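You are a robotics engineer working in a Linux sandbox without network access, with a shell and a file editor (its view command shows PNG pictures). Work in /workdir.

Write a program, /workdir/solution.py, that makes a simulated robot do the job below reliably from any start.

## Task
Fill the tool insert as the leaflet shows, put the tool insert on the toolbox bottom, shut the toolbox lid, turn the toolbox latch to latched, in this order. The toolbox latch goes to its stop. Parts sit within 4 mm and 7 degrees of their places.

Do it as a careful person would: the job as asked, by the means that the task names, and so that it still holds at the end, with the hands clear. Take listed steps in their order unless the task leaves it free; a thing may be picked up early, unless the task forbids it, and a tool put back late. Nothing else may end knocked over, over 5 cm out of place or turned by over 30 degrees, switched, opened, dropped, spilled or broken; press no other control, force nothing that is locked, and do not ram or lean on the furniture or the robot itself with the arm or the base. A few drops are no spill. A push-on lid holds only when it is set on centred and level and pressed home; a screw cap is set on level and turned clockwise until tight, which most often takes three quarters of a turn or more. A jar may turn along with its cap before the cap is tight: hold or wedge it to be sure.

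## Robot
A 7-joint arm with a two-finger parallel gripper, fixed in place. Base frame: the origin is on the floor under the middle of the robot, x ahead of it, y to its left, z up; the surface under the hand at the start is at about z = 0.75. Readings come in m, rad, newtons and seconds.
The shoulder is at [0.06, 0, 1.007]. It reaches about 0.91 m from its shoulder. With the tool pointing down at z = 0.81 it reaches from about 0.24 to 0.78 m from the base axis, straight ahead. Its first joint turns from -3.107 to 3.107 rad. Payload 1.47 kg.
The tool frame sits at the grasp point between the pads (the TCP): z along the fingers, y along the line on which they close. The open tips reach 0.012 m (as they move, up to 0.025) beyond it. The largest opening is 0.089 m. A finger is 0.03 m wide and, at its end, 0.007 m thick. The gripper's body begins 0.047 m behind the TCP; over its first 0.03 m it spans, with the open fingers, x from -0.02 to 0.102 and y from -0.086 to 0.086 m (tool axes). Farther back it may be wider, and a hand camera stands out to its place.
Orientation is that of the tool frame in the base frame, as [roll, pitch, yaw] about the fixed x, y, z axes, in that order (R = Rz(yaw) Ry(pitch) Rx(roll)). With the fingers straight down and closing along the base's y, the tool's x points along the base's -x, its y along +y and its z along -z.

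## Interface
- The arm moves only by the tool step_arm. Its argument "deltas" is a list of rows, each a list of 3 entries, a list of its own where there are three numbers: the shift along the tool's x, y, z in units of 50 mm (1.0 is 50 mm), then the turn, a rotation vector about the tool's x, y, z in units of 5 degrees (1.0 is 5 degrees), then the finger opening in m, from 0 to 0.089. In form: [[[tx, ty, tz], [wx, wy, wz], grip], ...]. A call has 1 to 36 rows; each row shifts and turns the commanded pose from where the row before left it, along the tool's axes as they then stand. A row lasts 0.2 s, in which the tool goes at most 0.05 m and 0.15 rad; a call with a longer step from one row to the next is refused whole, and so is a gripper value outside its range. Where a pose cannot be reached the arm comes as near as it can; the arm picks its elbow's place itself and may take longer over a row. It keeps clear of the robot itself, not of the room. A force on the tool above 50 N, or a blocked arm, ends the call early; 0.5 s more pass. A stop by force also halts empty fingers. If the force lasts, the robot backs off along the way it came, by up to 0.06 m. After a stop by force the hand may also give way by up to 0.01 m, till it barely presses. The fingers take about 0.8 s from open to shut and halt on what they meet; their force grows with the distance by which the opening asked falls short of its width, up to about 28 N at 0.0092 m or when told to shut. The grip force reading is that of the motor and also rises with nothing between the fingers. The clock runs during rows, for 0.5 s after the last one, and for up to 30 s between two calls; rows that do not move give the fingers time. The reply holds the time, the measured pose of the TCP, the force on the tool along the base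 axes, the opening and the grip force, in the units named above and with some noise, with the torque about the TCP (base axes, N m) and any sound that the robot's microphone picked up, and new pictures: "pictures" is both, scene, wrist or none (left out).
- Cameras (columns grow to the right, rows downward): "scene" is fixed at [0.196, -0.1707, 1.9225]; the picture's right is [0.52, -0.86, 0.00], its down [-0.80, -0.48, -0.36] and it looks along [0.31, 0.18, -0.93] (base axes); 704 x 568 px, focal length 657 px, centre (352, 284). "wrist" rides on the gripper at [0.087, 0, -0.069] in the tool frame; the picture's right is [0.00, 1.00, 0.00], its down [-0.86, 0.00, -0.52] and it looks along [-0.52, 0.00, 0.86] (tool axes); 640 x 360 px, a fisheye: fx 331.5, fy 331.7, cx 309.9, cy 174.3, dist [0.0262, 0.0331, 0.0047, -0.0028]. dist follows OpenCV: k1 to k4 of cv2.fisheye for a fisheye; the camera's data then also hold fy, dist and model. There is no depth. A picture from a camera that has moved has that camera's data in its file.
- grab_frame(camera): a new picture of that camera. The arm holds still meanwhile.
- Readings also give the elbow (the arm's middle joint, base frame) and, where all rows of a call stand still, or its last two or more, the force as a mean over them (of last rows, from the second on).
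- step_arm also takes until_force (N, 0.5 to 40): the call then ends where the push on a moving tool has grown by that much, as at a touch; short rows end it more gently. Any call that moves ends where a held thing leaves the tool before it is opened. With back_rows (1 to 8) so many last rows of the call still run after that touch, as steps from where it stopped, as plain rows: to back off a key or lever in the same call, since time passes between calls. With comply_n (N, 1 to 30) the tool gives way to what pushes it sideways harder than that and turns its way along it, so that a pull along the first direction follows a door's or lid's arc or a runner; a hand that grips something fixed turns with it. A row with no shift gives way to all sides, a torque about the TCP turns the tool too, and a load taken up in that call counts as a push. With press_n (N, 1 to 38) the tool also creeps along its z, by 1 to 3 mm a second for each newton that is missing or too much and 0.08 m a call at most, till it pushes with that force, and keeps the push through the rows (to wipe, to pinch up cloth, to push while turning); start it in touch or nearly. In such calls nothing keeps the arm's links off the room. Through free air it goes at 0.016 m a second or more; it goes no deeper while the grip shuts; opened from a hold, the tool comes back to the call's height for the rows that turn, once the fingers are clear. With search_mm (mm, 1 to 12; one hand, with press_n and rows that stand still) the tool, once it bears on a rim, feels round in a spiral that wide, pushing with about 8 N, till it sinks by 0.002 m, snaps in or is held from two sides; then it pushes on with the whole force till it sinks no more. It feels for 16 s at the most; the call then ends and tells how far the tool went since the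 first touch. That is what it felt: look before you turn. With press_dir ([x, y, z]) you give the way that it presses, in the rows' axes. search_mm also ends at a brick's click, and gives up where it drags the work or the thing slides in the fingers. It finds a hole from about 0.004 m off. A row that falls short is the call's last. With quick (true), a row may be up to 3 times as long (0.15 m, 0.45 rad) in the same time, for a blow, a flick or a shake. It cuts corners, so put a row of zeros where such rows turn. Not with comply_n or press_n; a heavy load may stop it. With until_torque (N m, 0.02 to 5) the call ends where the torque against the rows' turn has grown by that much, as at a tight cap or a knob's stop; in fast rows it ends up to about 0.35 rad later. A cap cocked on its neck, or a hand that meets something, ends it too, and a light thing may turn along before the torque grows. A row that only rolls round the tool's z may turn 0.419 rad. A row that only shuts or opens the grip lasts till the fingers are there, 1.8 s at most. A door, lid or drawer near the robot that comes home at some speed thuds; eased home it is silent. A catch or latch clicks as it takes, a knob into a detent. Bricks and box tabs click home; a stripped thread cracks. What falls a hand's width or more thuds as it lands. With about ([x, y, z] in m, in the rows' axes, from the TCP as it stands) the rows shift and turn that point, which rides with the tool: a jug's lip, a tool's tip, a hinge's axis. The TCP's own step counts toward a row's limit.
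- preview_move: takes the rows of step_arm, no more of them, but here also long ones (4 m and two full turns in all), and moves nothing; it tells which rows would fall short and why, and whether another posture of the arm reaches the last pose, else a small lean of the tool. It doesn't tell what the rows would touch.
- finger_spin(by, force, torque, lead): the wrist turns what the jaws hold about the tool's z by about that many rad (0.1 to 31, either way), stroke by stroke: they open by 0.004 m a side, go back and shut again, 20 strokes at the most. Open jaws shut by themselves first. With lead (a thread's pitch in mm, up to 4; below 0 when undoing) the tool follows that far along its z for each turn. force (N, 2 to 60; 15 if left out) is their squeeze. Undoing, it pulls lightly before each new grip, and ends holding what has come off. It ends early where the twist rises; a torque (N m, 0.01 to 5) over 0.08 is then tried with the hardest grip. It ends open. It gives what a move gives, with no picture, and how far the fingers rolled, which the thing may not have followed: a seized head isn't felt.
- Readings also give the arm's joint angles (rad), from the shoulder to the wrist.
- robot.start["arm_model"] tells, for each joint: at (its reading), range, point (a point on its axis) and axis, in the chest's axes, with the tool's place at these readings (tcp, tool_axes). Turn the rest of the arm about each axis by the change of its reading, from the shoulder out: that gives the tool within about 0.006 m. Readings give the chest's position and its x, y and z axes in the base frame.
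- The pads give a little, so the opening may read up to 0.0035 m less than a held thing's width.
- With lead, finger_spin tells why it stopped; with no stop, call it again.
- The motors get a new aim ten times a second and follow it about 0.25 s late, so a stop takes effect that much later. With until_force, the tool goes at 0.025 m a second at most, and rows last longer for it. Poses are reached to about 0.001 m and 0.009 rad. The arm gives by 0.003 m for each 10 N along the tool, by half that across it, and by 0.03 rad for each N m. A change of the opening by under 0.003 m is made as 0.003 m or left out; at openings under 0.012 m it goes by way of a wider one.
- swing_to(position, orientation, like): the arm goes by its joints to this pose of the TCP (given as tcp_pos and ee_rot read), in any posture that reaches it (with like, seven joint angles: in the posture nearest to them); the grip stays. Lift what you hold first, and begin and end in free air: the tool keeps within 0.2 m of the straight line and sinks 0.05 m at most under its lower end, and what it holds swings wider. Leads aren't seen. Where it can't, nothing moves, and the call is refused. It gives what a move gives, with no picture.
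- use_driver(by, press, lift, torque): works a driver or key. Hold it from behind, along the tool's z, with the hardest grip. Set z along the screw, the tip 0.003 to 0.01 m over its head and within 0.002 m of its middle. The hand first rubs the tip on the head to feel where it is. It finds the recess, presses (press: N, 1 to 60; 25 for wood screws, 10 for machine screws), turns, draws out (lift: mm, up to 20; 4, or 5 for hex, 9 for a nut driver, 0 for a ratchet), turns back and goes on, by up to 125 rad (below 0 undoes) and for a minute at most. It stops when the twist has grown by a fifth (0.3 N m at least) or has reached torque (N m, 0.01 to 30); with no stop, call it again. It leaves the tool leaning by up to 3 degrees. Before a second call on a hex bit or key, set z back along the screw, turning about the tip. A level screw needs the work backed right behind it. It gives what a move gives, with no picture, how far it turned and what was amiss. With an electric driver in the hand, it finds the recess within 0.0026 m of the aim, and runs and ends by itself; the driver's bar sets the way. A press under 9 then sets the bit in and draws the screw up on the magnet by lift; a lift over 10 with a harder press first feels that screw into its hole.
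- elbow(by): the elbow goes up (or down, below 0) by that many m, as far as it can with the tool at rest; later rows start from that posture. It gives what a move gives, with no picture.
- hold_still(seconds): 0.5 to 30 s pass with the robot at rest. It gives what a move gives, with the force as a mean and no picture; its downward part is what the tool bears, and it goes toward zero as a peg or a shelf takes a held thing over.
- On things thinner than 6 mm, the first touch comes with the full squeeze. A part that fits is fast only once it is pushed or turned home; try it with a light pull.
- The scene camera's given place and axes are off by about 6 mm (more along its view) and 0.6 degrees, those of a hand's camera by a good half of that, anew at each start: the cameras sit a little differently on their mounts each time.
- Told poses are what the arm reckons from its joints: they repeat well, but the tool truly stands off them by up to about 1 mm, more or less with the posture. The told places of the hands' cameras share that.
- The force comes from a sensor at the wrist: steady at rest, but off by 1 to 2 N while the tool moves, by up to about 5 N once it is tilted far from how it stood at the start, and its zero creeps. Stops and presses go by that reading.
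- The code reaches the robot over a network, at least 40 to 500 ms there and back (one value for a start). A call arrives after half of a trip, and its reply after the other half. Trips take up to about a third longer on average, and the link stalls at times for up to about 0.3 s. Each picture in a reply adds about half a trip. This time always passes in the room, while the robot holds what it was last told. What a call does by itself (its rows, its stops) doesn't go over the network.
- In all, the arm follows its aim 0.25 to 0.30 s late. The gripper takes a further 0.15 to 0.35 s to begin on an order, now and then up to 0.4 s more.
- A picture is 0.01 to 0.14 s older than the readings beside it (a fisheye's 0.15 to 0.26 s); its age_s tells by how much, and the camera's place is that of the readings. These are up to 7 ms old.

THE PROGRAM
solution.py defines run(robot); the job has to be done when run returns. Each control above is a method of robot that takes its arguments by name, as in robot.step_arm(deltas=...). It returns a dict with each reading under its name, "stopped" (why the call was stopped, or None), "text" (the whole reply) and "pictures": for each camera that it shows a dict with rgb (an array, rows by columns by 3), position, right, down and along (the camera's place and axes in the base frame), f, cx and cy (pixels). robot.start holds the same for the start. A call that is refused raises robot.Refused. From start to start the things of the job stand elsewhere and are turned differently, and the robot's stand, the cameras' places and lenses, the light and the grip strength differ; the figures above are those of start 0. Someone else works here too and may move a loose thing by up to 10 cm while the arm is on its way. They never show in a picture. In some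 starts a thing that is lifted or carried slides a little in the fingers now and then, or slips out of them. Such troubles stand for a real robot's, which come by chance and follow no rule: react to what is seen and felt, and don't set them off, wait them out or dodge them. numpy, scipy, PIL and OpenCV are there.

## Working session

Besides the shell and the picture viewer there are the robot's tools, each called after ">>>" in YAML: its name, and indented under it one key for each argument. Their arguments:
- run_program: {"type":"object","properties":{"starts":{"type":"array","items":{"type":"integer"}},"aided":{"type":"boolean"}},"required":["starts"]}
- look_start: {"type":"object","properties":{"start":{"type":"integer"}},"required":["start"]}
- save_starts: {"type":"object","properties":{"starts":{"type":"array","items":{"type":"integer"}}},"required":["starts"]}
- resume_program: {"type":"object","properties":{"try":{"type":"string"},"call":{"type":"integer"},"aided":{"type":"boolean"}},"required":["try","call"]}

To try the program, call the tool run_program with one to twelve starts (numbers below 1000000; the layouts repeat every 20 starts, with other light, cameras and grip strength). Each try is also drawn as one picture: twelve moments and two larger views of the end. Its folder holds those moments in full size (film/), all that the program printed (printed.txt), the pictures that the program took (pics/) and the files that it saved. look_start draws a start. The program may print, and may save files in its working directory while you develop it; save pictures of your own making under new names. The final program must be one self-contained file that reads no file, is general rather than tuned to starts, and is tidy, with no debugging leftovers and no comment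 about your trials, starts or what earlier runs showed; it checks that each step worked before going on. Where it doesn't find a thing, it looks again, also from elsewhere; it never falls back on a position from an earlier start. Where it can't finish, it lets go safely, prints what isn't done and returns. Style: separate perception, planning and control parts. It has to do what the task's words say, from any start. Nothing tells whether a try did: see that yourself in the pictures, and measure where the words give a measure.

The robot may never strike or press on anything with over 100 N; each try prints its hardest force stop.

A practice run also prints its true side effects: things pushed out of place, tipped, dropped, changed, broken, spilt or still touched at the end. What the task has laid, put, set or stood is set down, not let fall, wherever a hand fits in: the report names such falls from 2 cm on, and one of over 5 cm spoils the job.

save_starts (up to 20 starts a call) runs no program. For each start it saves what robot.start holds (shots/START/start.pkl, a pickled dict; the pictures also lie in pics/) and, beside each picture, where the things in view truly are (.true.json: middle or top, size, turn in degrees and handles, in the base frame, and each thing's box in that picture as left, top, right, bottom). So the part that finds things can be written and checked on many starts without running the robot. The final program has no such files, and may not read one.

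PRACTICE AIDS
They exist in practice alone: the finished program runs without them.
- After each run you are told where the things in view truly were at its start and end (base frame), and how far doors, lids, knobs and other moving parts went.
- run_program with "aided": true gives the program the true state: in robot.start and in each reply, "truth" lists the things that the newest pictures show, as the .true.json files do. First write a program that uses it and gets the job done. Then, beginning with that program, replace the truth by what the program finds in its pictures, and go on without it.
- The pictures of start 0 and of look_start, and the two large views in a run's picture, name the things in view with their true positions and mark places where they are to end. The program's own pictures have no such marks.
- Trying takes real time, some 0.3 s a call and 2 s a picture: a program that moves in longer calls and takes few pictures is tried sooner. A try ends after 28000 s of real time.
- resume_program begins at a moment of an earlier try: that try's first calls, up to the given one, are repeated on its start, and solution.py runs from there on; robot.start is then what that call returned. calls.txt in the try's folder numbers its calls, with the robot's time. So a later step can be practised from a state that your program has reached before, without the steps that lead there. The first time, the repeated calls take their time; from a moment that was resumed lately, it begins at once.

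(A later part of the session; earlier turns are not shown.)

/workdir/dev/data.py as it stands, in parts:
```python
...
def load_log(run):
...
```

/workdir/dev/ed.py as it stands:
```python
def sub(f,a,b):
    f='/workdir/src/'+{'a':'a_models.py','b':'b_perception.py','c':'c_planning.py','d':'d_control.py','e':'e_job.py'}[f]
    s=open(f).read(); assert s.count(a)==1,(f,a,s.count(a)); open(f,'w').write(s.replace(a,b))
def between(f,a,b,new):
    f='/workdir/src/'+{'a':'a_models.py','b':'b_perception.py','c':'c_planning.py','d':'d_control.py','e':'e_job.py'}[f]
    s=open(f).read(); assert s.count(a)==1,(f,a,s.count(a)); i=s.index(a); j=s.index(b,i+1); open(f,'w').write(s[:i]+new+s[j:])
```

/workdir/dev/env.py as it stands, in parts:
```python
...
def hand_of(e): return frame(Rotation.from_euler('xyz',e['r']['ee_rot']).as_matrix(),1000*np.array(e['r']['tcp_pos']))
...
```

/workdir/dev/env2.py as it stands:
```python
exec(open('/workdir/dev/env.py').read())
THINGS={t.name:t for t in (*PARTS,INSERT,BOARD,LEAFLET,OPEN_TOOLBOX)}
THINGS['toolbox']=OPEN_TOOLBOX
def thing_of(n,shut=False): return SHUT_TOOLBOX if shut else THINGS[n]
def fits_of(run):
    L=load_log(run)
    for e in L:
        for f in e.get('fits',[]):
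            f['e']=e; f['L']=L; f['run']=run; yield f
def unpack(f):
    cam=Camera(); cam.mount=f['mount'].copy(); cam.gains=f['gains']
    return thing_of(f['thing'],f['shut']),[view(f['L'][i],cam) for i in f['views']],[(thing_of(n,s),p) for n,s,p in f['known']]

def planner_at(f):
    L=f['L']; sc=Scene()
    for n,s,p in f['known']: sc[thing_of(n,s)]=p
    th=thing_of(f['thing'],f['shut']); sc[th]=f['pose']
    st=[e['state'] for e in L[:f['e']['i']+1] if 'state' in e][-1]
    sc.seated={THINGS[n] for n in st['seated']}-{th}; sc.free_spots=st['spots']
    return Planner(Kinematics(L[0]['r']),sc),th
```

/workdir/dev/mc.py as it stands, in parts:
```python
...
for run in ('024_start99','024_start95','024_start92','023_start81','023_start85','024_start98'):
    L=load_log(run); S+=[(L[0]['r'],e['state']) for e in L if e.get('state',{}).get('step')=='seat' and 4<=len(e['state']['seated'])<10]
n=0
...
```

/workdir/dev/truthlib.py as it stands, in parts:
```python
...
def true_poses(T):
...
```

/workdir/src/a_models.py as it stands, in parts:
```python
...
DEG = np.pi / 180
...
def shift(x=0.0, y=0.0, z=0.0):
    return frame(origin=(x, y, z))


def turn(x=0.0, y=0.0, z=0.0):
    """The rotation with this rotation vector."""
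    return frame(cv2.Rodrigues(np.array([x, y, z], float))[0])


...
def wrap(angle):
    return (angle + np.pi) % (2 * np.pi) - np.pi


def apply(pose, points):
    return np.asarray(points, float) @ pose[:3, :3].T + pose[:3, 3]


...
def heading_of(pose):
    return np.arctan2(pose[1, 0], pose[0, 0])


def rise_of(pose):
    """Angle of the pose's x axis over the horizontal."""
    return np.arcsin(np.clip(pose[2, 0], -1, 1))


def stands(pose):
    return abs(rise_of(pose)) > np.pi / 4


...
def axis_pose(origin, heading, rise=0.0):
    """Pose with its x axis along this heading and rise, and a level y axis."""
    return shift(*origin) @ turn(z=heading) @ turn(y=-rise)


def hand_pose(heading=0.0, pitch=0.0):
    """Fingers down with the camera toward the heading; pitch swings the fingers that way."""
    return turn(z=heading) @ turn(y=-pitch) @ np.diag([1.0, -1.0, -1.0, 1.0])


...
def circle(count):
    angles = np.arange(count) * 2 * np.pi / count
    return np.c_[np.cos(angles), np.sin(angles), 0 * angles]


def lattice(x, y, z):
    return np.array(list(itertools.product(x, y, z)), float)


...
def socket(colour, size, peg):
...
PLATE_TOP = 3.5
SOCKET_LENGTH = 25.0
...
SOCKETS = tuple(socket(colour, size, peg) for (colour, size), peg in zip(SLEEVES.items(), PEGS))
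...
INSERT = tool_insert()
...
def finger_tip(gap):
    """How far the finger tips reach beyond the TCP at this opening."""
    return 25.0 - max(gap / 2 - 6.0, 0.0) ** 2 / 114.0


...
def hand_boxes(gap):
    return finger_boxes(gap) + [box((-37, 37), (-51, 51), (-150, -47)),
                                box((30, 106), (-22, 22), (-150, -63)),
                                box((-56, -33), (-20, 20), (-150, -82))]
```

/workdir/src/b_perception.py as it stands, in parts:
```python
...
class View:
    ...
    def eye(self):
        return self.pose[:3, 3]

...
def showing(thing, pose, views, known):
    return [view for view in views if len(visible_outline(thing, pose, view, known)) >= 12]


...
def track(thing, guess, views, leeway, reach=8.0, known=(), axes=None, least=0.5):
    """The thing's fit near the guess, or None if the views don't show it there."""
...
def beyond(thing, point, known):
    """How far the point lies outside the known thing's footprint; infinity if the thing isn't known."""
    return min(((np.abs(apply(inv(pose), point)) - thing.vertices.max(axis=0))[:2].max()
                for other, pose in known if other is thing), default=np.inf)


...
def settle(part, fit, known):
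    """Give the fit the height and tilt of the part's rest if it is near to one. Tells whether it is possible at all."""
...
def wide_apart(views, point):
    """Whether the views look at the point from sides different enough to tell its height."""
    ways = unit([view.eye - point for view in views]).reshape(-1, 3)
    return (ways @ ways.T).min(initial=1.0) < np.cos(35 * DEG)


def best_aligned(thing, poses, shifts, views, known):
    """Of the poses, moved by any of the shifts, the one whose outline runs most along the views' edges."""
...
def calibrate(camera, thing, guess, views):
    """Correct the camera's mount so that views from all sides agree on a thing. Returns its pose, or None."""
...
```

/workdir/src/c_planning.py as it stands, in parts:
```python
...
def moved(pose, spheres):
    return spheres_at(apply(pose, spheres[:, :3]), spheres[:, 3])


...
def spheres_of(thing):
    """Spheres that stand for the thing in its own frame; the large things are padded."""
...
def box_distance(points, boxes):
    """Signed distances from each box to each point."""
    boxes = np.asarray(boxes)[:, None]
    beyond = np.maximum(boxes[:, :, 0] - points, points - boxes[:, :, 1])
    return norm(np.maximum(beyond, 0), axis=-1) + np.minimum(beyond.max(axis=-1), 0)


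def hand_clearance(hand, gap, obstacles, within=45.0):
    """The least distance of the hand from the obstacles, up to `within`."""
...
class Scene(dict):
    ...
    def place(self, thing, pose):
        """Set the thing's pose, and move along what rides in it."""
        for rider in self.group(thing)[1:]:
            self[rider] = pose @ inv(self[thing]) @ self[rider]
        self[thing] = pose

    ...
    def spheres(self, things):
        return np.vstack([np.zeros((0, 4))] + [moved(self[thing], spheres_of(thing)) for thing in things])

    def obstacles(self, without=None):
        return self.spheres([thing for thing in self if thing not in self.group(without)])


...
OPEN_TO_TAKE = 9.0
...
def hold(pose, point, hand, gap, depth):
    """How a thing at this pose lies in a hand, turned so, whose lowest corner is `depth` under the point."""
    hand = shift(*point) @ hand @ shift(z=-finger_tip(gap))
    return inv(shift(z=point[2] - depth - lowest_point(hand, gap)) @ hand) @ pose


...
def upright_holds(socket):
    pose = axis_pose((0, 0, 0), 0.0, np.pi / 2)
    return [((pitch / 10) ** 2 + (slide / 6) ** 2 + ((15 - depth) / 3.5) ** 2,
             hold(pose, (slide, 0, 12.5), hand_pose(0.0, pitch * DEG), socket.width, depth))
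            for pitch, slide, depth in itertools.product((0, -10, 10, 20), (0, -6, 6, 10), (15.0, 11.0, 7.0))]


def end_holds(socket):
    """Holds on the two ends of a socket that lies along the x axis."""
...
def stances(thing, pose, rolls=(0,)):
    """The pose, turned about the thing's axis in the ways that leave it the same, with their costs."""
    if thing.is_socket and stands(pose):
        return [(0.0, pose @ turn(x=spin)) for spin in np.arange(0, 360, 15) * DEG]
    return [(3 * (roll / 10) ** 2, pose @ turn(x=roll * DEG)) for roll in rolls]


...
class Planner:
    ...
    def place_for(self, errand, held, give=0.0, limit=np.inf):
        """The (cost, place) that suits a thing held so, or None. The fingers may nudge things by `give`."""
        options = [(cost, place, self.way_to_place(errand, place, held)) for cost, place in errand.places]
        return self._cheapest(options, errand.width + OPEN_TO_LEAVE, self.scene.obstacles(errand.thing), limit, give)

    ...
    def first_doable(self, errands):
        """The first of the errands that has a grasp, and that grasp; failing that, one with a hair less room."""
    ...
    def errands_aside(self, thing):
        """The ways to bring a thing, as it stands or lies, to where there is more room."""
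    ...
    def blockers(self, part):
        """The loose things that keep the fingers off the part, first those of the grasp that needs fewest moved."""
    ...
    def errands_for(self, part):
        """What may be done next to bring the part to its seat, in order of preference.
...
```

```bash
cd /workdir; cat > dev/w14.py <<'E'
exec(open('/workdir/dev/env2.py').read())
print(sorted((round(c,1),round(finger_tip(15)-apply(h,(12.5,0,0))[2],1),round(apply(h,(12.5,0,0))[0],1)) for c,h in upright_holds(SOCKETS[0])))
L=load_log('028_start178')
for i in (222,236,251,268,297,329):
    e=L[i]; H=hand_of(e); gap=1000*e['r']['finger_gap']
    f=[f for x in L[:i+1] for f in x.get('fits',[]) if f['who']=='keep_up_with' and f['thing']!='tool insert'][-1]
    K=[(thing_of(n,s),p) for n,s,p in f['known']]
    T=true_poses(e['r']['truth']); est=dict(K)[INSERT]
    print(i,'insert est-true',apply(inv(T[INSERT]),est[:3,3]).round(1),round(wrap(heading_of(est)-heading_of(T[INSERT]))/DEG,1), e['r']['moment'])
    for th,p in K:
        sp=moved(inv(H)@p,spheres_of(th)); D=box_distance(sp[:,:3],hand_boxes(gap))-sp[:,3]
        b,k=np.unravel_index(D.argmin(),D.shape)
        if D.min()<4: print('   ',th.name,'room %.1f'%D.min(),'box',b,'in hand',sp[k,:3].round(1),'in thing',spheres_of(th)[k,:3].round(1))
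E
python dev/w14.py
```

```text
[(0.0, np.float64(15.0), np.float64(0.0)), (1.0, np.float64(12.1), np.float64(-2.1)), (1.0, np.float64(12.1), np.float64(2.1)), (1.0, np.float64(15.0), np.float64(-6.0)), (1.0, np.float64(15.0), np.float64(6.0)), (1.3, np.float64(11.0), np.float64(0.0)), (2.0, np.float64(11.1), np.float64(-8.0)), (2.0, np.float64(11.1), np.float64(8.0)), (2.0, np.float64(13.2), np.float64(-3.8)), (2.0, np.float64(13.2), np.float64(3.8)), (2.3, np.float64(8.2), np.float64(-1.4)), (2.3, np.float64(8.2), np.float64(1.4)), (2.3, np.float64(11.0), np.float64(-6.0)), (2.3, np.float64(11.0), np.float64(6.0)), (2.8, np.float64(15.0), np.float64(-10.0)), (3.3, np.float64(7.1), np.float64(-7.4)), (3.3, np.float64(7.1), np.float64(7.4)), (3.3, np.float64(9.2), np.float64(-4.5)), (3.3, np.float64(9.2), np.float64(4.5)), (3.8, np.float64(10.4), np.float64(-12.0)), (3.8, np.float64(13.9), np.float64(-7.7)), (4.0, np.float64(9.1), np.float64(3.3)), (4.1, np.float64(11.0), np.float64(-10.0)), (5.0, np.float64(7.1), np.float64(9.0)), (5.0, np.float64(11.2), np.float64(-2.3)), (5.1, np.float64(6.4), np.float64(-11.3)), (5.1, np.float64(9.9), np.float64(-8.4)), (5.2, np.float64(7.0), np.float64(0.0)), (5.3, np.float64(5.4), np.float64(1.9)), (6.2, np.float64(4.2), np.float64(-0.7)), (6.2, np.float64(4.2), np.float64(0.7)), (6.2, np.float64(7.0), np.float64(-6.0)), (6.2, np.float64(7.0), np.float64(6.0)), (6.3, np.float64(3.3), np.float64(7.6)), (6.3, np.float64(7.4), np.float64(-3.7)), (6.8, np.float64(12.5), np.float64(-6.1)), (7.2, np.float64(3.2), np.float64(-6.7)), (7.2, np.float64(3.2), np.float64(6.7)), (7.2, np.float64(5.3), np.float64(-5.2)), (7.2, np.float64(5.3), np.float64(5.2)), (8.0, np.float64(7.0), np.float64(-10.0)), (8.1, np.float64(8.8), np.float64(-7.4)),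 (9.0, np.float64(2.5), np.float64(-10.6)), (9.0, np.float64(6.0), np.float64(-9.1)), (9.2, np.float64(1.6), np.float64(0.6)), (10.2, np.float64(-0.5), np.float64(6.2)), (10.2, np.float64(3.6), np.float64(-5.1)), (12.0, np.float64(5.0), np.float64(-8.8))]Traceback (most recent call last):
  File "/workdir/dev/w14.py", line 9, in <module>
    print(i,'insert est-true',apply(inv(T[INSERT]),est[:3,3]).round(1),round(wrap(heading_of(est)-heading_of(T[INSERT]))/DEG,1), e['r']['moment'])
                                        ~^^^^^^^^
KeyError: Thing(name='tool insert', pieces=[<__main__.Piece object at 0x7fdcb83f71c0>, <__main__.Piece object at 0x7fdcb83f7230>, <__main__.Piece object at 0x7fdcb83f72a0>, <__main__.Piece object at 0x7fdcb83f7310>, <__main__.Piece object at 0x7fdcb83f7380>, <__main__.Piece object at 0x7fdcb83f73f0>, <__main__.Piece object at 0x7fdcb83f7460>, <__main__.Piece object at 0x7fdcb83f74d0>, <__main__.Piece object at 0x7fdcb83f7540>, <__main__.Piece object at 0x7fdcb83f75b0>, <__main__.Piece object at 0x7fdcb83f7620>, <__main__.Piece object at 0x7fdcb83f7690>, <__main__.Piece object at 0x7fdcb83f7700>, <__main__.Piece object at 0x7fdcb83f7770>, <__main__.Piece object at 0x7fdcb83f77e0>, <__main__.Piece object at 0x7fdcb83f7850>], probes=[('green', 1.0, array([[ 77.3, -33. ,   0.7],
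       [ 69.3, -25. ,   0.7],
       [ 61.3, -33. ,   0.7],
       [ 69.3, -41. ,   0.7]])), ('yellow', 1.0, array([[77.3,  0. ,  0.7],
       [69.3,  8. ,  0.7],
       [61.3,  0. ,  0.7],
       [69.3, -8. ,  0.7]])), ('red', 1.0, array([[77.3, 33. ,  0.7],
       [69.3, 41. ,  0.7],
       [61.3, 33. ,  0.7],
       [69.3, 25. ,  0.7]])), ('pink', 1.0, array([[107.3, -33. ,   0.7],
       [ 99.3, -25. ,   0.7],
       [ 91.3, -33. ,   0.7],
       [ 99.3, -41. ,   0.7]])), ('purple', 1.0, array([[107.3,   0. ,   0.7],
       [ 99.3,   8. ,   0.7],
       [ 91.3,   0. ,   0.7],
       [ 99.3,  -8. ,   0.7]])), ('white', 0.5, array([[-75. , -42. ,   0.7],
       [-75. , -18. ,   0.7],
       [-75. ,  30. ,   0.7],
       [-35. , -42. ,   0.7],
       [-35. , -18. ,   0.7],
       [-35. ,  30. ,   0.7],
       [  5. , -42. ,   0.7],
       [  5. , -18. ,   0.7],
       [  5. ,  30. ,   0.7]]))], rests=[array([[  1. ,   0. ,   0. ,   0. ],
       [  0. ,   1. ,   0. ,   0. ],
       [  0. ,   0. ,   1. , 753.5],
       [  0. ,   0. ,   0. ,   1. ]])], marks=[('green', array([[ 81.8 , -33.  ,   0.7 ],
       [ 81.53, -30.4 ,   0.7 ],
       [ 80.72, -27.92,   0.7 ],
       [ 79.41, -25.65,   0.7 ],
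       [ 77.66, -23.71,   0.7 ],
       [ 75.55, -22.17,   0.7 ],
       [ 73.16, -21.11,   0.7 ],
       [ 70.61, -20.57,   0.7 ],
       [ 67.99, -20.57,   0.7 ],
       [ 65.44, -21.11,   0.7 ],
       [ 63.05, -22.17,   0.7 ],
       [ 60.94, -23.71,   0.7 ],
       [ 59.19, -25.65,   0.7 ],
       [ 57.88, -27.92,   0.7 ],
       [ 57.07, -30.4 ,   0.7 ],
       [ 56.8 , -33.  ,   0.7 ],
       [ 57.07, -35.6 ,   0.7 ],
       [ 57.88, -38.08,   0.7 ],
       [ 59.19, -40.35,   0.7 ],
       [ 60.94, -42.29,   0.7 ],
       [ 63.05, -43.83,   0.7 ],
       [ 65.44, -44.89,   0.7 ],
       [ 67.99, -45.43,   0.7 ],
       [ 70.61, -45.43,   0.7 ],
       [ 73.16, -44.89,   0.7 ],
       [ 75.55, -43.83,   0.7 ],
       [ 77.66, -42.29,   0.7 ],
       [ 79.41, -40.35,   0.7 ],
       [ 80.72, -38.08,   0.7 ],
       [ 81.53, -35.6 ,   0.7 ]]), array([[ 0.  ,  1.  ,  0.  ],
       [-0.21,  0.98,  0.  ],
       [-0.41,  0.91,  0.  ],
       [-0.59,  0.81,  0.  ],
       [-0.74,  0.67,  0.  ],
       [-0.87,  0.5 ,  0.  ],
       [-0.95,  0.31,  0.  ],
       [-0.99,  0.1 ,  0.  ],
       [-0.99, -0.1 ,  0.  ],
       [-0.95, -0.31,  0.  ],
       [-0.87, -0.5 ,  0.  ],
       [-0.74, -0.67,  0.  ],
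       [-0.59, -0.81,  0.  ],
       [-0.41, -0.91,  0.  ],
       [-0.21, -0.98,  0.  ],
       [-0.  , -1.  ,  0.  ],
       [ 0.21, -0.98,  0.  ],
       [ 0.41, -0.91,  0.  ],
       [ 0.59, -0.81,  0.  ],
       [ 0.74, -0.67,  0.  ],
       [ 0.87, -0.5 ,  0.  ],
       [ 0.95, -0.31,  0.  ],
       [ 0.99, -0.1 ,  0.  ],
       [ 0.99,  0.1 , -0.  ],
       [ 0.95,  0.31, -0.  ],
       [ 0.87,  0.5 , -0.  ],
       [ 0.74,  0.67, -0.  ],
       [ 0.59,  0.81, -0.  ],
       [ 0.41,  0.91, -0.  ],
       [ 0.21,  0.98, -0.  ]]), array([[ 1.  ,  0.  ,  0.  ],
       [ 0.98,  0.21,  0.  ],
       [ 0.91,  0.41,  0.  ],
       [ 0.81,  0.59,  0.  ],
       [ 0.67,  0.74,  0.  ],
       [ 0.5 ,  0.87,  0.  ],
       [ 0.31,  0.95,  0.  ],
       [ 0.1 ,  0.99,  0.  ],
       [-0.1 ,  0.99,  0.  ],
       [-0.31,  0.95,  0.  ],
       [-0.5 ,  0.87,  0.  ],
       [-0.67,  0.74,  0.  ],
       [-0.81,  0.59,  0.  ],
       [-0.91,  0.41,  0.  ],
       [-0.98,  0.21,  0.  ],
       [-1.  ,  0.  ,  0.  ],
       [-0.98, -0.21,  0.  ],
       [-0.91, -0.41,  0.  ],
       [-0.81, -0.59,  0.  ],
       [-0.67, -0.74,  0.  ],
       [-0.5 , -0.87,  0.  ],
       [-0.31, -0.95,  0.  ],
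       [-0.1 , -0.99,  0.  ],
       [ 0.1 , -0.99,  0.  ],
       [ 0.31, -0.95,  0.  ],
       [ 0.5 , -0.87,  0.  ],
       [ 0.67, -0.74,  0.  ],
       [ 0.81, -0.59,  0.  ],
       [ 0.91, -0.41,  0.  ],
       [ 0.98, -0.21,  0.  ]])), ('yellow', array([[ 81.8 ,   0.  ,   0.7 ],
       [ 81.53,   2.6 ,   0.7 ],
       [ 80.72,   5.08,   0.7 ],
       [ 79.41,   7.35,   0.7 ],
       [ 77.66,   9.29,   0.7 ],
       [ 75.55,  10.83,   0.7 ],
       [ 73.16,  11.89,   0.7 ],
       [ 70.61,  12.43,   0.7 ],
       [ 67.99,  12.43,   0.7 ],
       [ 65.44,  11.89,   0.7 ],
       [ 63.05,  10.83,   0.7 ],
       [ 60.94,   9.29,   0.7 ],
       [ 59.19,   7.35,   0.7 ],
       [ 57.88,   5.08,   0.7 ],
       [ 57.07,   2.6 ,   0.7 ],
       [ 56.8 ,   0.  ,   0.7 ],
       [ 57.07,  -2.6 ,   0.7 ],
       [ 57.88,  -5.08,   0.7 ],
       [ 59.19,  -7.35,   0.7 ],
       [ 60.94,  -9.29,   0.7 ],
       [ 63.05, -10.83,   0.7 ],
       [ 65.44, -11.89,   0.7 ],
       [ 67.99, -12.43,   0.7 ],
       [ 70.61, -12.43,   0.7 ],
       [ 73.16, -11.89,   0.7 ],
       [ 75.55, -10.83,   0.7 ],
       [ 77.66,  -9.29,   0.7 ],
       [ 79.41,  -7.35,   0.7 ],
       [ 80.72,  -5.08,   0.7 ],
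       [ 81.53,  -2.6 ,   0.7 ]]), array([[ 0.  ,  1.  ,  0.  ],
       [-0.21,  0.98,  0.  ],
       [-0.41,  0.91,  0.  ],
       [-0.59,  0.81,  0.  ],
       [-0.74,  0.67,  0.  ],
       [-0.87,  0.5 ,  0.  ],
       [-0.95,  0.31,  0.  ],
       [-0.99,  0.1 ,  0.  ],
       [-0.99, -0.1 ,  0.  ],
       [-0.95, -0.31,  0.  ],
       [-0.87, -0.5 ,  0.  ],
       [-0.74, -0.67,  0.  ],
       [-0.59, -0.81,  0.  ],
       [-0.41, -0.91,  0.  ],
       [-0.21, -0.98,  0.  ],
       [-0.  , -1.  ,  0.  ],
       [ 0.21, -0.98,  0.  ],
       [ 0.41, -0.91,  0.  ],
       [ 0.59, -0.81,  0.  ],
       [ 0.74, -0.67,  0.  ],
       [ 0.87, -0.5 ,  0.  ],
       [ 0.95, -0.31,  0.  ],
       [ 0.99, -0.1 ,  0.  ],
       [ 0.99,  0.1 , -0.  ],
       [ 0.95,  0.31, -0.  ],
       [ 0.87,  0.5 , -0.  ],
       [ 0.74,  0.67, -0.  ],
       [ 0.59,  0.81, -0.  ],
       [ 0.41,  0.91, -0.  ],
       [ 0.21,  0.98, -0.  ]]), array([[ 1.  ,  0.  ,  0.  ],
       [ 0.98,  0.21,  0.  ],
       [ 0.91,  0.41,  0.  ],
       [ 0.81,  0.59,  0.  ],
       [ 0.67,  0.74,  0.  ],
       [ 0.5 ,  0.87,  0.  ],
       [ 0.31,  0.95,  0.  ],
       [ 0.1 ,  0.99,  0.  ],
       [-0.1 ,  0.99,  0.  ],
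       [-0.31,  0.95,  0.  ],
       [-0.5 ,  0.87,  0.  ],
       [-0.67,  0.74,  0.  ],
       [-0.81,  0.59,  0.  ],
       [-0.91,  0.41,  0.  ],
       [-0.98,  0.21,  0.  ],
       [-1.  ,  0.  ,  0.  ],
       [-0.98, -0.21,  0.  ],
       [-0.91, -0.41,  0.  ],
       [-0.81, -0.59,  0.  ],
       [-0.67, -0.74,  0.  ],
       [-0.5 , -0.87,  0.  ],
       [-0.31, -0.95,  0.  ],
       [-0.1 , -0.99,  0.  ],
       [ 0.1 , -0.99,  0.  ],
       [ 0.31, -0.95,  0.  ],
       [ 0.5 , -0.87,  0.  ],
       [ 0.67, -0.74,  0.  ],
       [ 0.81, -0.59,  0.  ],
       [ 0.91, -0.41,  0.  ],
       [ 0.98, -0.21,  0.  ]])), ('red', array([[81.8 , 33.  ,  0.7 ],
       [81.53, 35.6 ,  0.7 ],
       [80.72, 38.08,  0.7 ],
       [79.41, 40.35,  0.7 ],
       [77.66, 42.29,  0.7 ],
       [75.55, 43.83,  0.7 ],
       [73.16, 44.89,  0.7 ],
       [70.61, 45.43,  0.7 ],
       [67.99, 45.43,  0.7 ],
       [65.44, 44.89,  0.7 ],
       [63.05, 43.83,  0.7 ],
       [60.94, 42.29,  0.7 ],
       [59.19, 40.35,  0.7 ],
       [57.88, 38.08,  0.7 ],
       [57.07, 35.6 ,  0.7 ],
       [56.8 , 33.  ,  0.7 ],
       [57.07, 30.4 ,  0.7 ],
       [57.88, 27.92,  0.7 ],
       [59.19, 25.65,  0.7 ],
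       [60.94, 23.71,  0.7 ],
       [63.05, 22.17,  0.7 ],
       [65.44, 21.11,  0.7 ],
       [67.99, 20.57,  0.7 ],
       [70.61, 20.57,  0.7 ],
       [73.16, 21.11,  0.7 ],
       [75.55, 22.17,  0.7 ],
       [77.66, 23.71,  0.7 ],
       [79.41, 25.65,  0.7 ],
       [80.72, 27.92,  0.7 ],
       [81.53, 30.4 ,  0.7 ]]), array([[ 0.  ,  1.  ,  0.  ],
       [-0.21,  0.98,  0.  ],
       [-0.41,  0.91,  0.  ],
       [-0.59,  0.81,  0.  ],
       [-0.74,  0.67,  0.  ],
       [-0.87,  0.5 ,  0.  ],
       [-0.95,  0.31,  0.  ],
       [-0.99,  0.1 ,  0.  ],
       [-0.99, -0.1 ,  0.  ],
       [-0.95, -0.31,  0.  ],
       [-0.87, -0.5 ,  0.  ],
       [-0.74, -0.67,  0.  ],
       [-0.59, -0.81,  0.  ],
       [-0.41, -0.91,  0.  ],
       [-0.21, -0.98,  0.  ],
       [-0.  , -1.  ,  0.  ],
       [ 0.21, -0.98,  0.  ],
       [ 0.41, -0.91,  0.  ],
       [ 0.59, -0.81,  0.  ],
       [ 0.74, -0.67,  0.  ],
       [ 0.87, -0.5 ,  0.  ],
       [ 0.95, -0.31,  0.  ],
       [ 0.99, -0.1 ,  0.  ],
       [ 0.99,  0.1 , -0.  ],
       [ 0.95,  0.31, -0.  ],
       [ 0.87,  0.5 , -0.  ],
       [ 0.74,  0.67, -0.  ],
       [ 0.59,  0.81, -0.  ],
       [ 0.41,  0.91, -0.  ],
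       [ 0.21,  0.98, -0.  ]]), array([[ 1.  ,  0.  ,  0.  ],
       [ 0.98,  0.21,  0.  ],
       [ 0.91,  0.41,  0.  ],
       [ 0.81,  0.59,  0.  ],
       [ 0.67,  0.74,  0.  ],
       [ 0.5 ,  0.87,  0.  ],
       [ 0.31,  0.95,  0.  ],
       [ 0.1 ,  0.99,  0.  ],
       [-0.1 ,  0.99,  0.  ],
       [-0.31,  0.95,  0.  ],
       [-0.5 ,  0.87,  0.  ],
       [-0.67,  0.74,  0.  ],
       [-0.81,  0.59,  0.  ],
       [-0.91,  0.41,  0.  ],
       [-0.98,  0.21,  0.  ],
       [-1.  ,  0.  ,  0.  ],
       [-0.98, -0.21,  0.  ],
       [-0.91, -0.41,  0.  ],
       [-0.81, -0.59,  0.  ],
       [-0.67, -0.74,  0.  ],
       [-0.5 , -0.87,  0.  ],
       [-0.31, -0.95,  0.  ],
       [-0.1 , -0.99,  0.  ],
       [ 0.1 , -0.99,  0.  ],
       [ 0.31, -0.95,  0.  ],
       [ 0.5 , -0.87,  0.  ],
       [ 0.67, -0.74,  0.  ],
       [ 0.81, -0.59,  0.  ],
       [ 0.91, -0.41,  0.  ],
       [ 0.98, -0.21,  0.  ]])), ('pink', array([[111.8 , -33.  ,   0.7 ],
       [111.53, -30.4 ,   0.7 ],
       [110.72, -27.92,   0.7 ],
       [109.41, -25.65,   0.7 ],
       [107.66, -23.71,   0.7 ],
       [105.55, -22.17,   0.7 ],
       [103.16, -21.11,   0.7 ],
       [100.61, -20.57,   0.7 ],
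       [ 97.99, -20.57,   0.7 ],
       [ 95.44, -21.11,   0.7 ],
       [ 93.05, -22.17,   0.7 ],
       [ 90.94, -23.71,   0.7 ],
       [ 89.19, -25.65,   0.7 ],
       [ 87.88, -27.92,   0.7 ],
       [ 87.07, -30.4 ,   0.7 ],
       [ 86.8 , -33.  ,   0.7 ],
       [ 87.07, -35.6 ,   0.7 ],
       [ 87.88, -38.08,   0.7 ],
       [ 89.19, -40.35,   0.7 ],
       [ 90.94, -42.29,   0.7 ],
       [ 93.05, -43.83,   0.7 ],
       [ 95.44, -44.89,   0.7 ],
       [ 97.99, -45.43,   0.7 ],
       [100.61, -45.43,   0.7 ],
       [103.16, -44.89,   0.7 ],
       [105.55, -43.83,   0.7 ],
       [107.66, -42.29,   0.7 ],
       [109.41, -40.35,   0.7 ],
       [110.72, -38.08,   0.7 ],
       [111.53, -35.6 ,   0.7 ]]), array([[ 0.  ,  1.  ,  0.  ],
       [-0.21,  0.98,  0.  ],
       [-0.41,  0.91,  0.  ],
       [-0.59,  0.81,  0.  ],
       [-0.74,  0.67,  0.  ],
       [-0.87,  0.5 ,  0.  ],
       [-0.95,  0.31,  0.  ],
       [-0.99,  0.1 ,  0.  ],
       [-0.99, -0.1 ,  0.  ],
       [-0.95, -0.31,  0.  ],
       [-0.87, -0.5 ,  0.  ],
       [-0.74, -0.67,  0.  ],
       [-0.59, -0.81,  0.  ],
       [-0.41, -0.91,  0.  ],
       [-0.21, -0.98,  0.  ],
       [-0.  , -1.  ,  0.  ],
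       [ 0.21, -0.98,  0.  ],
       [ 0.41, -0.91,  0.  ],
       [ 0.59, -0.81,  0.  ],
       [ 0.74, -0.67,  0.  ],
       [ 0.87, -0.5 ,  0.  ],
       [ 0.95, -0.31,  0.  ],
       [ 0.99, -0.1 ,  0.  ],
       [ 0.99,  0.1 , -0.  ],
       [ 0.95,  0.31, -0.  ],
       [ 0.87,  0.5 , -0.  ],
       [ 0.74,  0.67, -0.  ],
       [ 0.59,  0.81, -0.  ],
       [ 0.41,  0.91, -0.  ],
       [ 0.21,  0.98, -0.  ]]), array([[ 1.  ,  0.  ,  0.  ],
       [ 0.98,  0.21,  0.  ],
       [ 0.91,  0.41,  0.  ],
       [ 0.81,  0.59,  0.  ],
       [ 0.67,  0.74,  0.  ],
       [ 0.5 ,  0.87,  0.  ],
       [ 0.31,  0.95,  0.  ],
       [ 0.1 ,  0.99,  0.  ],
       [-0.1 ,  0.99,  0.  ],
       [-0.31,  0.95,  0.  ],
       [-0.5 ,  0.87,  0.  ],
       [-0.67,  0.74,  0.  ],
       [-0.81,  0.59,  0.  ],
       [-0.91,  0.41,  0.  ],
       [-0.98,  0.21,  0.  ],
       [-1.  ,  0.  ,  0.  ],
       [-0.98, -0.21,  0.  ],
       [-0.91, -0.41,  0.  ],
       [-0.81, -0.59,  0.  ],
       [-0.67, -0.74,  0.  ],
       [-0.5 , -0.87,  0.  ],
       [-0.31, -0.95,  0.  ],
       [-0.1 , -0.99,  0.  ],
       [ 0.1 , -0.99,  0.  ],
       [ 0.31, -0.95,  0.  ],
       [ 0.5 , -0.87,  0.  ],
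       [ 0.67, -0.74,  0.  ],
       [ 0.81, -0.59,  0.  ],
       [ 0.91, -0.41,  0.  ],
       [ 0.98, -0.21,  0.  ]])), ('purple', array([[111.8 ,   0.  ,   0.7 ],
       [111.53,   2.6 ,   0.7 ],
       [110.72,   5.08,   0.7 ],
       [109.41,   7.35,   0.7 ],
       [107.66,   9.29,   0.7 ],
       [105.55,  10.83,   0.7 ],
       [103.16,  11.89,   0.7 ],
       [100.61,  12.43,   0.7 ],
       [ 97.99,  12.43,   0.7 ],
       [ 95.44,  11.89,   0.7 ],
       [ 93.05,  10.83,   0.7 ],
       [ 90.94,   9.29,   0.7 ],
       [ 89.19,   7.35,   0.7 ],
       [ 87.88,   5.08,   0.7 ],
       [ 87.07,   2.6 ,   0.7 ],
       [ 86.8 ,   0.  ,   0.7 ],
       [ 87.07,  -2.6 ,   0.7 ],
       [ 87.88,  -5.08,   0.7 ],
       [ 89.19,  -7.35,   0.7 ],
       [ 90.94,  -9.29,   0.7 ],
       [ 93.05, -10.83,   0.7 ],
       [ 95.44, -11.89,   0.7 ],
       [ 97.99, -12.43,   0.7 ],
       [100.61, -12.43,   0.7 ],
       [103.16, -11.89,   0.7 ],
       [105.55, -10.83,   0.7 ],
       [107.66,  -9.29,   0.7 ],
       [109.41,  -7.35,   0.7 ],
       [110.72,  -5.08,   0.7 ],
       [111.53,  -2.6 ,   0.7 ]]), array([[ 0.  ,  1.  ,  0.  ],
       [-0.21,  0.98,  0.  ],
       [-0.41,  0.91,  0.  ],
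       [-0.59,  0.81,  0.  ],
       [-0.74,  0.67,  0.  ],
       [-0.87,  0.5 ,  0.  ],
       [-0.95,  0.31,  0.  ],
       [-0.99,  0.1 ,  0.  ],
       [-0.99, -0.1 ,  0.  ],
       [-0.95, -0.31,  0.  ],
       [-0.87, -0.5 ,  0.  ],
       [-0.74, -0.67,  0.  ],
       [-0.59, -0.81,  0.  ],
       [-0.41, -0.91,  0.  ],
       [-0.21, -0.98,  0.  ],
       [-0.  , -1.  ,  0.  ],
       [ 0.21, -0.98,  0.  ],
       [ 0.41, -0.91,  0.  ],
       [ 0.59, -0.81,  0.  ],
       [ 0.74, -0.67,  0.  ],
       [ 0.87, -0.5 ,  0.  ],
       [ 0.95, -0.31,  0.  ],
       [ 0.99, -0.1 ,  0.  ],
       [ 0.99,  0.1 , -0.  ],
       [ 0.95,  0.31, -0.  ],
       [ 0.87,  0.5 , -0.  ],
       [ 0.74,  0.67, -0.  ],
       [ 0.59,  0.81, -0.  ],
       [ 0.41,  0.91, -0.  ],
       [ 0.21,  0.98, -0.  ]]), array([[ 1.  ,  0.  ,  0.  ],
       [ 0.98,  0.21,  0.  ],
       [ 0.91,  0.41,  0.  ],
       [ 0.81,  0.59,  0.  ],
       [ 0.67,  0.74,  0.  ],
       [ 0.5 ,  0.87,  0.  ],
       [ 0.31,  0.95,  0.  ],
       [ 0.1 ,  0.99,  0.  ],
       [-0.1 ,  0.99,  0.  ],
       [-0.31,  0.95,  0.  ],
       [-0.5 ,  0.87,  0.  ],
       [-0.67,  0.74,  0.  ],
       [-0.81,  0.59,  0.  ],
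       [-0.91,  0.41,  0.  ],
       [-0.98,  0.21,  0.  ],
       [-1.  ,  0.  ,  0.  ],
       [-0.98, -0.21,  0.  ],
       [-0.91, -0.41,  0.  ],
       [-0.81, -0.59,  0.  ],
       [-0.67, -0.74,  0.  ],
       [-0.5 , -0.87,  0.  ],
       [-0.31, -0.95,  0.  ],
       [-0.1 , -0.99,  0.  ],
       [ 0.1 , -0.99,  0.  ],
       [ 0.31, -0.95,  0.  ],
       [ 0.5 , -0.87,  0.  ],
       [ 0.67, -0.74,  0.  ],
       [ 0.81, -0.59,  0.  ],
       [ 0.91, -0.41,  0.  ],
       [ 0.98, -0.21,  0.  ]]))], width=12.0, is_socket=False)
```

```bash
cd /workdir; cat > dev/w14.py <<'E'
exec(open('/workdir/dev/env2.py').read())
L=load_log('028_start178')
for i in (222,236,251,268,297,329):
    e=L[i]; H=hand_of(e); gap=1000*e['r']['finger_gap']
    f=[f for x in L[:i+1] for f in x.get('fits',[]) if f['who']=='keep_up_with' and f['thing']!='tool insert'][-1]
    K=[(thing_of(n,s),p) for n,s,p in f['known']]
    t=[t for t in L[i-1]['r']['truth'] if t['name']=='tool insert'][0]; est=dict(K)[INSERT]
    print(i,'insert est-true',(apply(est,(0,0,28.5))-1000*np.array(t['centre'])).round(1),round(heading_of(est)/DEG-t['yaw'],1), e['r']['moment'])
    for th,p in K:
        sp=moved(inv(H)@p,spheres_of(th)); D=box_distance(sp[:,:3],hand_boxes(gap))-sp[:,3]
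        b,k=np.unravel_index(D.argmin(),D.shape)
        if D.min()<4: print('   ',th.name,'room %.1f'%D.min(),'box',b,'in hand',sp[k,:3].round(1),'in thing',spheres_of(th)[k,:3].round(1))
E
python dev/w14.py 2>&1 | cut -c1-200 | head -40
```

```text
222 insert est-true [-0.6  1.6  0. ] -0.3 [0.09, 0.08, 0.0]
    tool insert room -0.4 box 5 in hand [-15.1 -42.7 -13.9] in thing [59.3  8.  60.5]
    pink socket room 1.0 box 1 in hand [  2.2 -21.   24.3] in thing [11.5  4.   6.9]
236 insert est-true [0.  1.4 0. ] -0.4 [0.07, 0.14, 0.07]
251 insert est-true [0.2 1.  0. ] 0.5 [0.02, 0.07, 0.01]
    tool insert room 2.6 box 1 in hand [ -5.4 -19.3  27.3] in thing [ 55.5 -50.5  20. ]
    pink socket room 2.6 box 0 in hand [ 1.1 14.8 28.3] in thing [11.5  0.   8. ]
268 insert est-true [-1.4  0.8  0. ] 0.8 [-0.03, 0.11, 0.04]
    pink socket room 2.3 box 0 in hand [-3.6 14.  28. ] in thing [11.5  0.   8. ]
297 insert est-true [-1.4  1.3  0. ] 0.8 [0.01, 0.14, 0.02]
    tool insert room 2.3 box 0 in hand [-8.1 19.5 26.9] in thing [ 55.5 -46.6  20. ]
    pink socket room 1.9 box 1 in hand [  4.8 -13.3  27.6] in thing [-11.5   0.    8. ]
329 insert est-true [-1.8  0.5  0. ] 0.8 [-0.02, 0.11, 0.05]
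    tool insert room -1.7 box 3 in hand [ 13.8 -24.    9.7] in thing [ 59.3 -12.   60.5]
```

```bash
cd /workdir; python - <<'E' 2>&1 | cut -c1-200 | head
exec(open('/workdir/dev/ed.py').read())
between('b','def locate(thing, guess, views, known):','def calibrate(','''def fit_near(thing, guess, views, known, in_depth):
    """The fit of a thing up to a centimetre from the guess, or None. Only `in_depth` may its height differ."""
    lies, reach = not stands(guess), 10
    if thing.is_socket:
        headings, span = heading_of(guess) + np.arange(-30, 31, 15) * DEG, np.arange(-10, 10.1, 1.0)
        turned = [axis_pose(guess[:3, 3], heading, rise_of(guess)) for heading in headings]
        guess, reach = best_aligned(thing, turned if lies else [guess], lattice(span, span, [0]), views, known), 6
    fit = track(thing, guess, views, (8, 8, 6 * in_depth, 0, 0.1 * in_depth * lies, 0.3 * lies), reach, known)
    return fit if fit and (not in_depth or settle(thing, fit, known)) else None


def locate(thing, guess, views, known):
    """The fit of a thing that is at rest near the guess, or None. A socket among the pegs most likely lies flat."""
    views = showing(thing, guess, views, known)
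    fit = fit_near(thing, guess, views, known, isinstance(thing, Part) and wide_apart(views, guess[:3, 3]))
    if thing.is_socket and not stands(guess) and beyond(INSERT, guess[:3, 3], known) < 0:
        on_plate = shift(*guess[:2, 3], PLATE_TOP) @ turn(z=heading_of(guess)) @ thing.rests[-1]
        flat = fit_near(thing, on_plate, views, known, in_depth=False)
        if flat and (fit is None or flat.score > fit.score - 0.13):
            return flat
    return fit


''')
between('c','def upright_holds(socket):','def end_holds(','''def upright_holds(socket):
    """Holds round a standing socket in which the pads reach well past its top."""
    pose = axis_pose((0, 0, 0), 0.0, np.pi / 2)
    holds = [((pitch / 10) ** 2 + (slide / 6) ** 2 + ((15 - depth) / 3.5) ** 2,
              hold(pose, (slide, 0, 12.5), hand_pose(0.0, pitch * DEG), socket.width, depth))
             for pitch, slide, depth in itertools.product((0, -10, 10, 20), (0, -6, 6, 10), (15.0, 11.0, 7.0))]
    return [(cost, held) for cost, held in holds if apply(held, (12.5, 0, 0))[2] < finger_tip(socket.width) - 4]


''')
E
cat > dev/w15.py <<'E'
exec(open('/workdir/dev/env2.py').read())
for f in fits_of('028_start178'):
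    if f['who']=='locate' and f['thing'].startswith('pink') and f['e']['i'] in (216,315):
        th,V,K=unpack(f); fit=locate(th,f['guess'],V,K); f['pose']=fit.pose
        pl,part=planner_at(f); sc=pl.scene
        print(f['e']['i'],apply(inv(sc[INSERT]),fit.pose[:3,3]),wrap(heading_of(fit.pose)-heading_of(sc[INSERT]))/DEG,[t.name[:5] for t in sc.seated if t.is_socket],[t.name for t in pl.blockers(part)])
        for er in pl.errands_aside(part):
            best=[]
            for c,held in er.holds:
                for e2,stc in stances(part,sc[part],(0,-5,5,-10,10,-15,15)):
                    way=[shift(z=h)@stc@inv(held) for h in (70,25,12,0)]; gap=er.width+OPEN_TO_TAKE
                    rooms={t.name[:6]:float(round(min(hand_clearance(w,gap,sc.spheres([t]),3.5) for w in way),1)) for t in sc if t is not part}
                    best.append((rooms['tool i'],round(float(c+e2),1),{k:v for k,v in rooms.items() if v<1}))
            best.sort(key=lambda b:-b[0]); print('   ',er.by_the_ends,best[:4])
        for k in range(6):
            er,gr=pl.first_doable(pl.errands_for(part))
            if er is None: print('STUCK'); break
            print(er.thing.name,er.by_the_ends,hand_clearance(sc[er.thing]@gr,er.width+9,sc.obstacles(er.thing)))
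            if er.thing is part: break
            sc.seated.discard(er.thing); sc.place(er.thing,pl.place_for(er,inv(gr))[1])
E
python dev/w15.py 2>&1 | cut -c1-330 | head -40
```

```text
216 [ 81.97 -17.09   9.  ] 105.71152753751775 ['green', 'yello', 'red s'] []
    False [(0.1, 19.0, {'tool i': 0.1, 'green ': -3.6, 'yellow': -2.6}), (0.1, 18.5, {'tool i': 0.1, 'green ': -3.6, 'yellow': -2.6}), (-0.2, 19.1, {'tool i': -0.2, 'green ': -4.0, 'yellow': 0.2}), (-0.2, 18.6, {'tool i': -0.2, 'green ': -4.0, 'yellow': 0.2})]
    True [(-1.4, 11.7, {'tool i': -1.4, 'green ': -2.7, 'yellow': -6.5}), (-1.4, 11.7, {'tool i': -1.4, 'green ': -2.7, 'yellow': -6.5}), (-2.0, 8.0, {'tool i': -2.0, 'green ': -2.7, 'yellow': -7.1}), (-2.0, 8.0, {'tool i': -2.0, 'green ': -2.7, 'yellow': -7.1})]
STUCK
315 [ 81.84 -17.52   9.  ] 105.60274741063652 ['yello', 'red s'] []
    False [(0.3, 19.0, {'tool i': 0.3, 'yellow': -2.5}), (0.3, 18.5, {'tool i': 0.3, 'yellow': -2.5}), (-0.1, 19.1, {'tool i': -0.1, 'yellow': 0.6}), (-0.1, 18.6, {'tool i': -0.1, 'yellow': 0.6})]
    True [(-1.4, 11.7, {'tool i': -1.4, 'yellow': -6.6}), (-1.4, 11.7, {'tool i': -1.4, 'yellow': -6.6}), (-2.0, 8.0, {'tool i': -2.0, 'yellow': -6.8}), (-2.0, 8.0, {'tool i': -2.0, 'yellow': -6.8})]
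pink socket False -0.11466919086840832
```

```bash
cd /workdir; sed -i "s/and 4<=len(e\['state'\]\['seated'\])<10\]/and 4<=len(e['state']['seated'])<10 and sum('socket' not in x for x in e['state']['seated'])==4]/; s/'J',4/'J',2/" dev/mc2.py; time OMP_NUM_THREADS=1 OPENBLAS_NUM_THREADS=1 python dev/mc2.py 100 2>&1 | cut -c1-900 | tail -8
```

```text
{'STUCK': 8, 'level': 58, 'tilt': 14, 'nb ends': 5, 'nb nb level': 2, 'nb level': 4, 'ends': 6, 'nb tilt': 2, 'nb nb nb nb level': 1}
rooms <0.3 5, <1 24, <2 62 time max 9 mean 1.1
purp [ 80. -46.] 45; purp [ 79. -12.] 50; pink [86. 27.] 76; purp [84. 25.] 73; whit [84. 28.] 67; pink [ 86. -17.] 99; pink [85. 12.] 40; pink [78. 13.] 134
real	0m58.627s
user	1m54.545s
sys	0m0.134s
```

```bash
cd /workdir; cat > dev/var1.py <<'E'
def end_holds(socket):
    """Holds on the two ends of a socket that lies along the x axis; a pitched one puts only a corner down."""
    radius, holds = socket.width / 2, []
    for heading, pitch, slide, depth in itertools.product((np.pi / 2, -np.pi / 2), (0, 30, -30), (0, -0.5, 0.5, -1, 1), (radius - 2, 2.0, -2.5)):
        hand = hand_pose(heading, pitch * DEG)
        held = hold(np.eye(4), (0, slide * (18 - radius), 0), hand, SOCKET_LENGTH, depth)
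        x, _, z = apply(held, np.roll(circle(24), 1, axis=1) * (radius - 1.5)).T
        covered = np.mean((np.abs(x) < 15) & (z < finger_tip(SOCKET_LENGTH) - 1))
        if covered > 0.3:
            holds.append((abs(pitch) / 20 + slide ** 2 + 8 * (1 - covered), held))
    return holds
E
time OMP_NUM_THREADS=1 OPENBLAS_NUM_THREADS=1 python dev/mc2.py 100 dev/var1.py 2>&1 | cut -c1-900 | tail -8
```

```text
{'STUCK': 3, 'level': 57, 'tilt': 14, 'nb ends': 7, 'nb nb level': 3, 'nb level': 3, 'ends': 9, 'nb tilt': 2, 'nb nb ends': 1, 'nb nb nb nb level': 1}
rooms <0.3 4, <1 27, <2 65 time max 9 mean 1.2
purp [ 80. -46.] 45; purp [ 79. -12.] 50; pink [85. 12.] 40
real	1m2.084s
user	2m1.736s
sys	0m0.138s
```

```bash
cd /workdir; grep -n "OPEN_TO_TAKE" src/*.py; grep -n "^import\|^from" src/a_models.py; cat dev/var1.py > dev/var2.py; echo "OPEN_TO_TAKE=5.0" >> dev/var2.py;  OMP_NUM_THREADS=1 OPENBLAS_NUM_THREADS=1 python dev/mc2.py 100 dev/var2.py 2>&1 | cut -c1-900 | tail -8; cat dev/var2.py > dev/var3.py; cat >> dev/var3.py <<'E'
_lh=level_holds
def level_holds(part,pitches,slides,shallow=(3.5,2.5)):
    if len(slides)>3: pitches=(*pitches,-45,45)
    return _lh(part,pitches,slides,shallow)
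E
OMP_NUM_THREADS=1 OPENBLAS_NUM_THREADS=1 python dev/mc2.py 100 dev/var3.py 2>&1 | cut -c1-900 | tail -8
```

```text
src/c_planning.py:191:OPEN_TO_TAKE = 9.0
src/c_planning.py:508:            take = self._cheapest(options, errand.width + OPEN_TO_TAKE, obstacles, least - cost, give)
src/c_planning.py:565:            gap = errand.width + OPEN_TO_TAKE
src/e_job.py:180:        self.arm.fingers(errand.width + OPEN_TO_TAKE)
6:import collections
7:import functools
8:import itertools
9:from dataclasses import dataclass
11:import cv2
12:import numpy as np
13:from numpy.linalg import inv, norm
14:from scipy.spatial import ConvexHull
15:from scipy.spatial.distance import cdist
16:from scipy.spatial.transform import Rotation
{'STUCK': 3, 'level': 59, 'tilt': 12, 'nb ends': 6, 'ends': 11, 'nb level': 3, 'nb nb level': 1, 'nb tilt': 2, 'nb nb ends': 1, 'nb nb nb nb level': 1, 'nb nb nb level': 1}
rooms <0.3 3, <1 22, <2 65 time max 9 mean 1.2
purp [ 80. -46.] 45; purp [ 79. -12.] 50; pink [85. 12.] 40
{'nb level': 5, 'level': 60, 'tilt': 12, 'nb ends': 5, 'ends': 11, 'nb nb level': 1, 'nb tilt': 2, 'nb nb ends': 1, 'nb nb nb nb level': 1, 'STUCK': 1, 'nb nb nb level': 1}
rooms <0.3 3, <1 20, <2 66 time max 10 mean 1.4
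pink [85. 12.] 40
```

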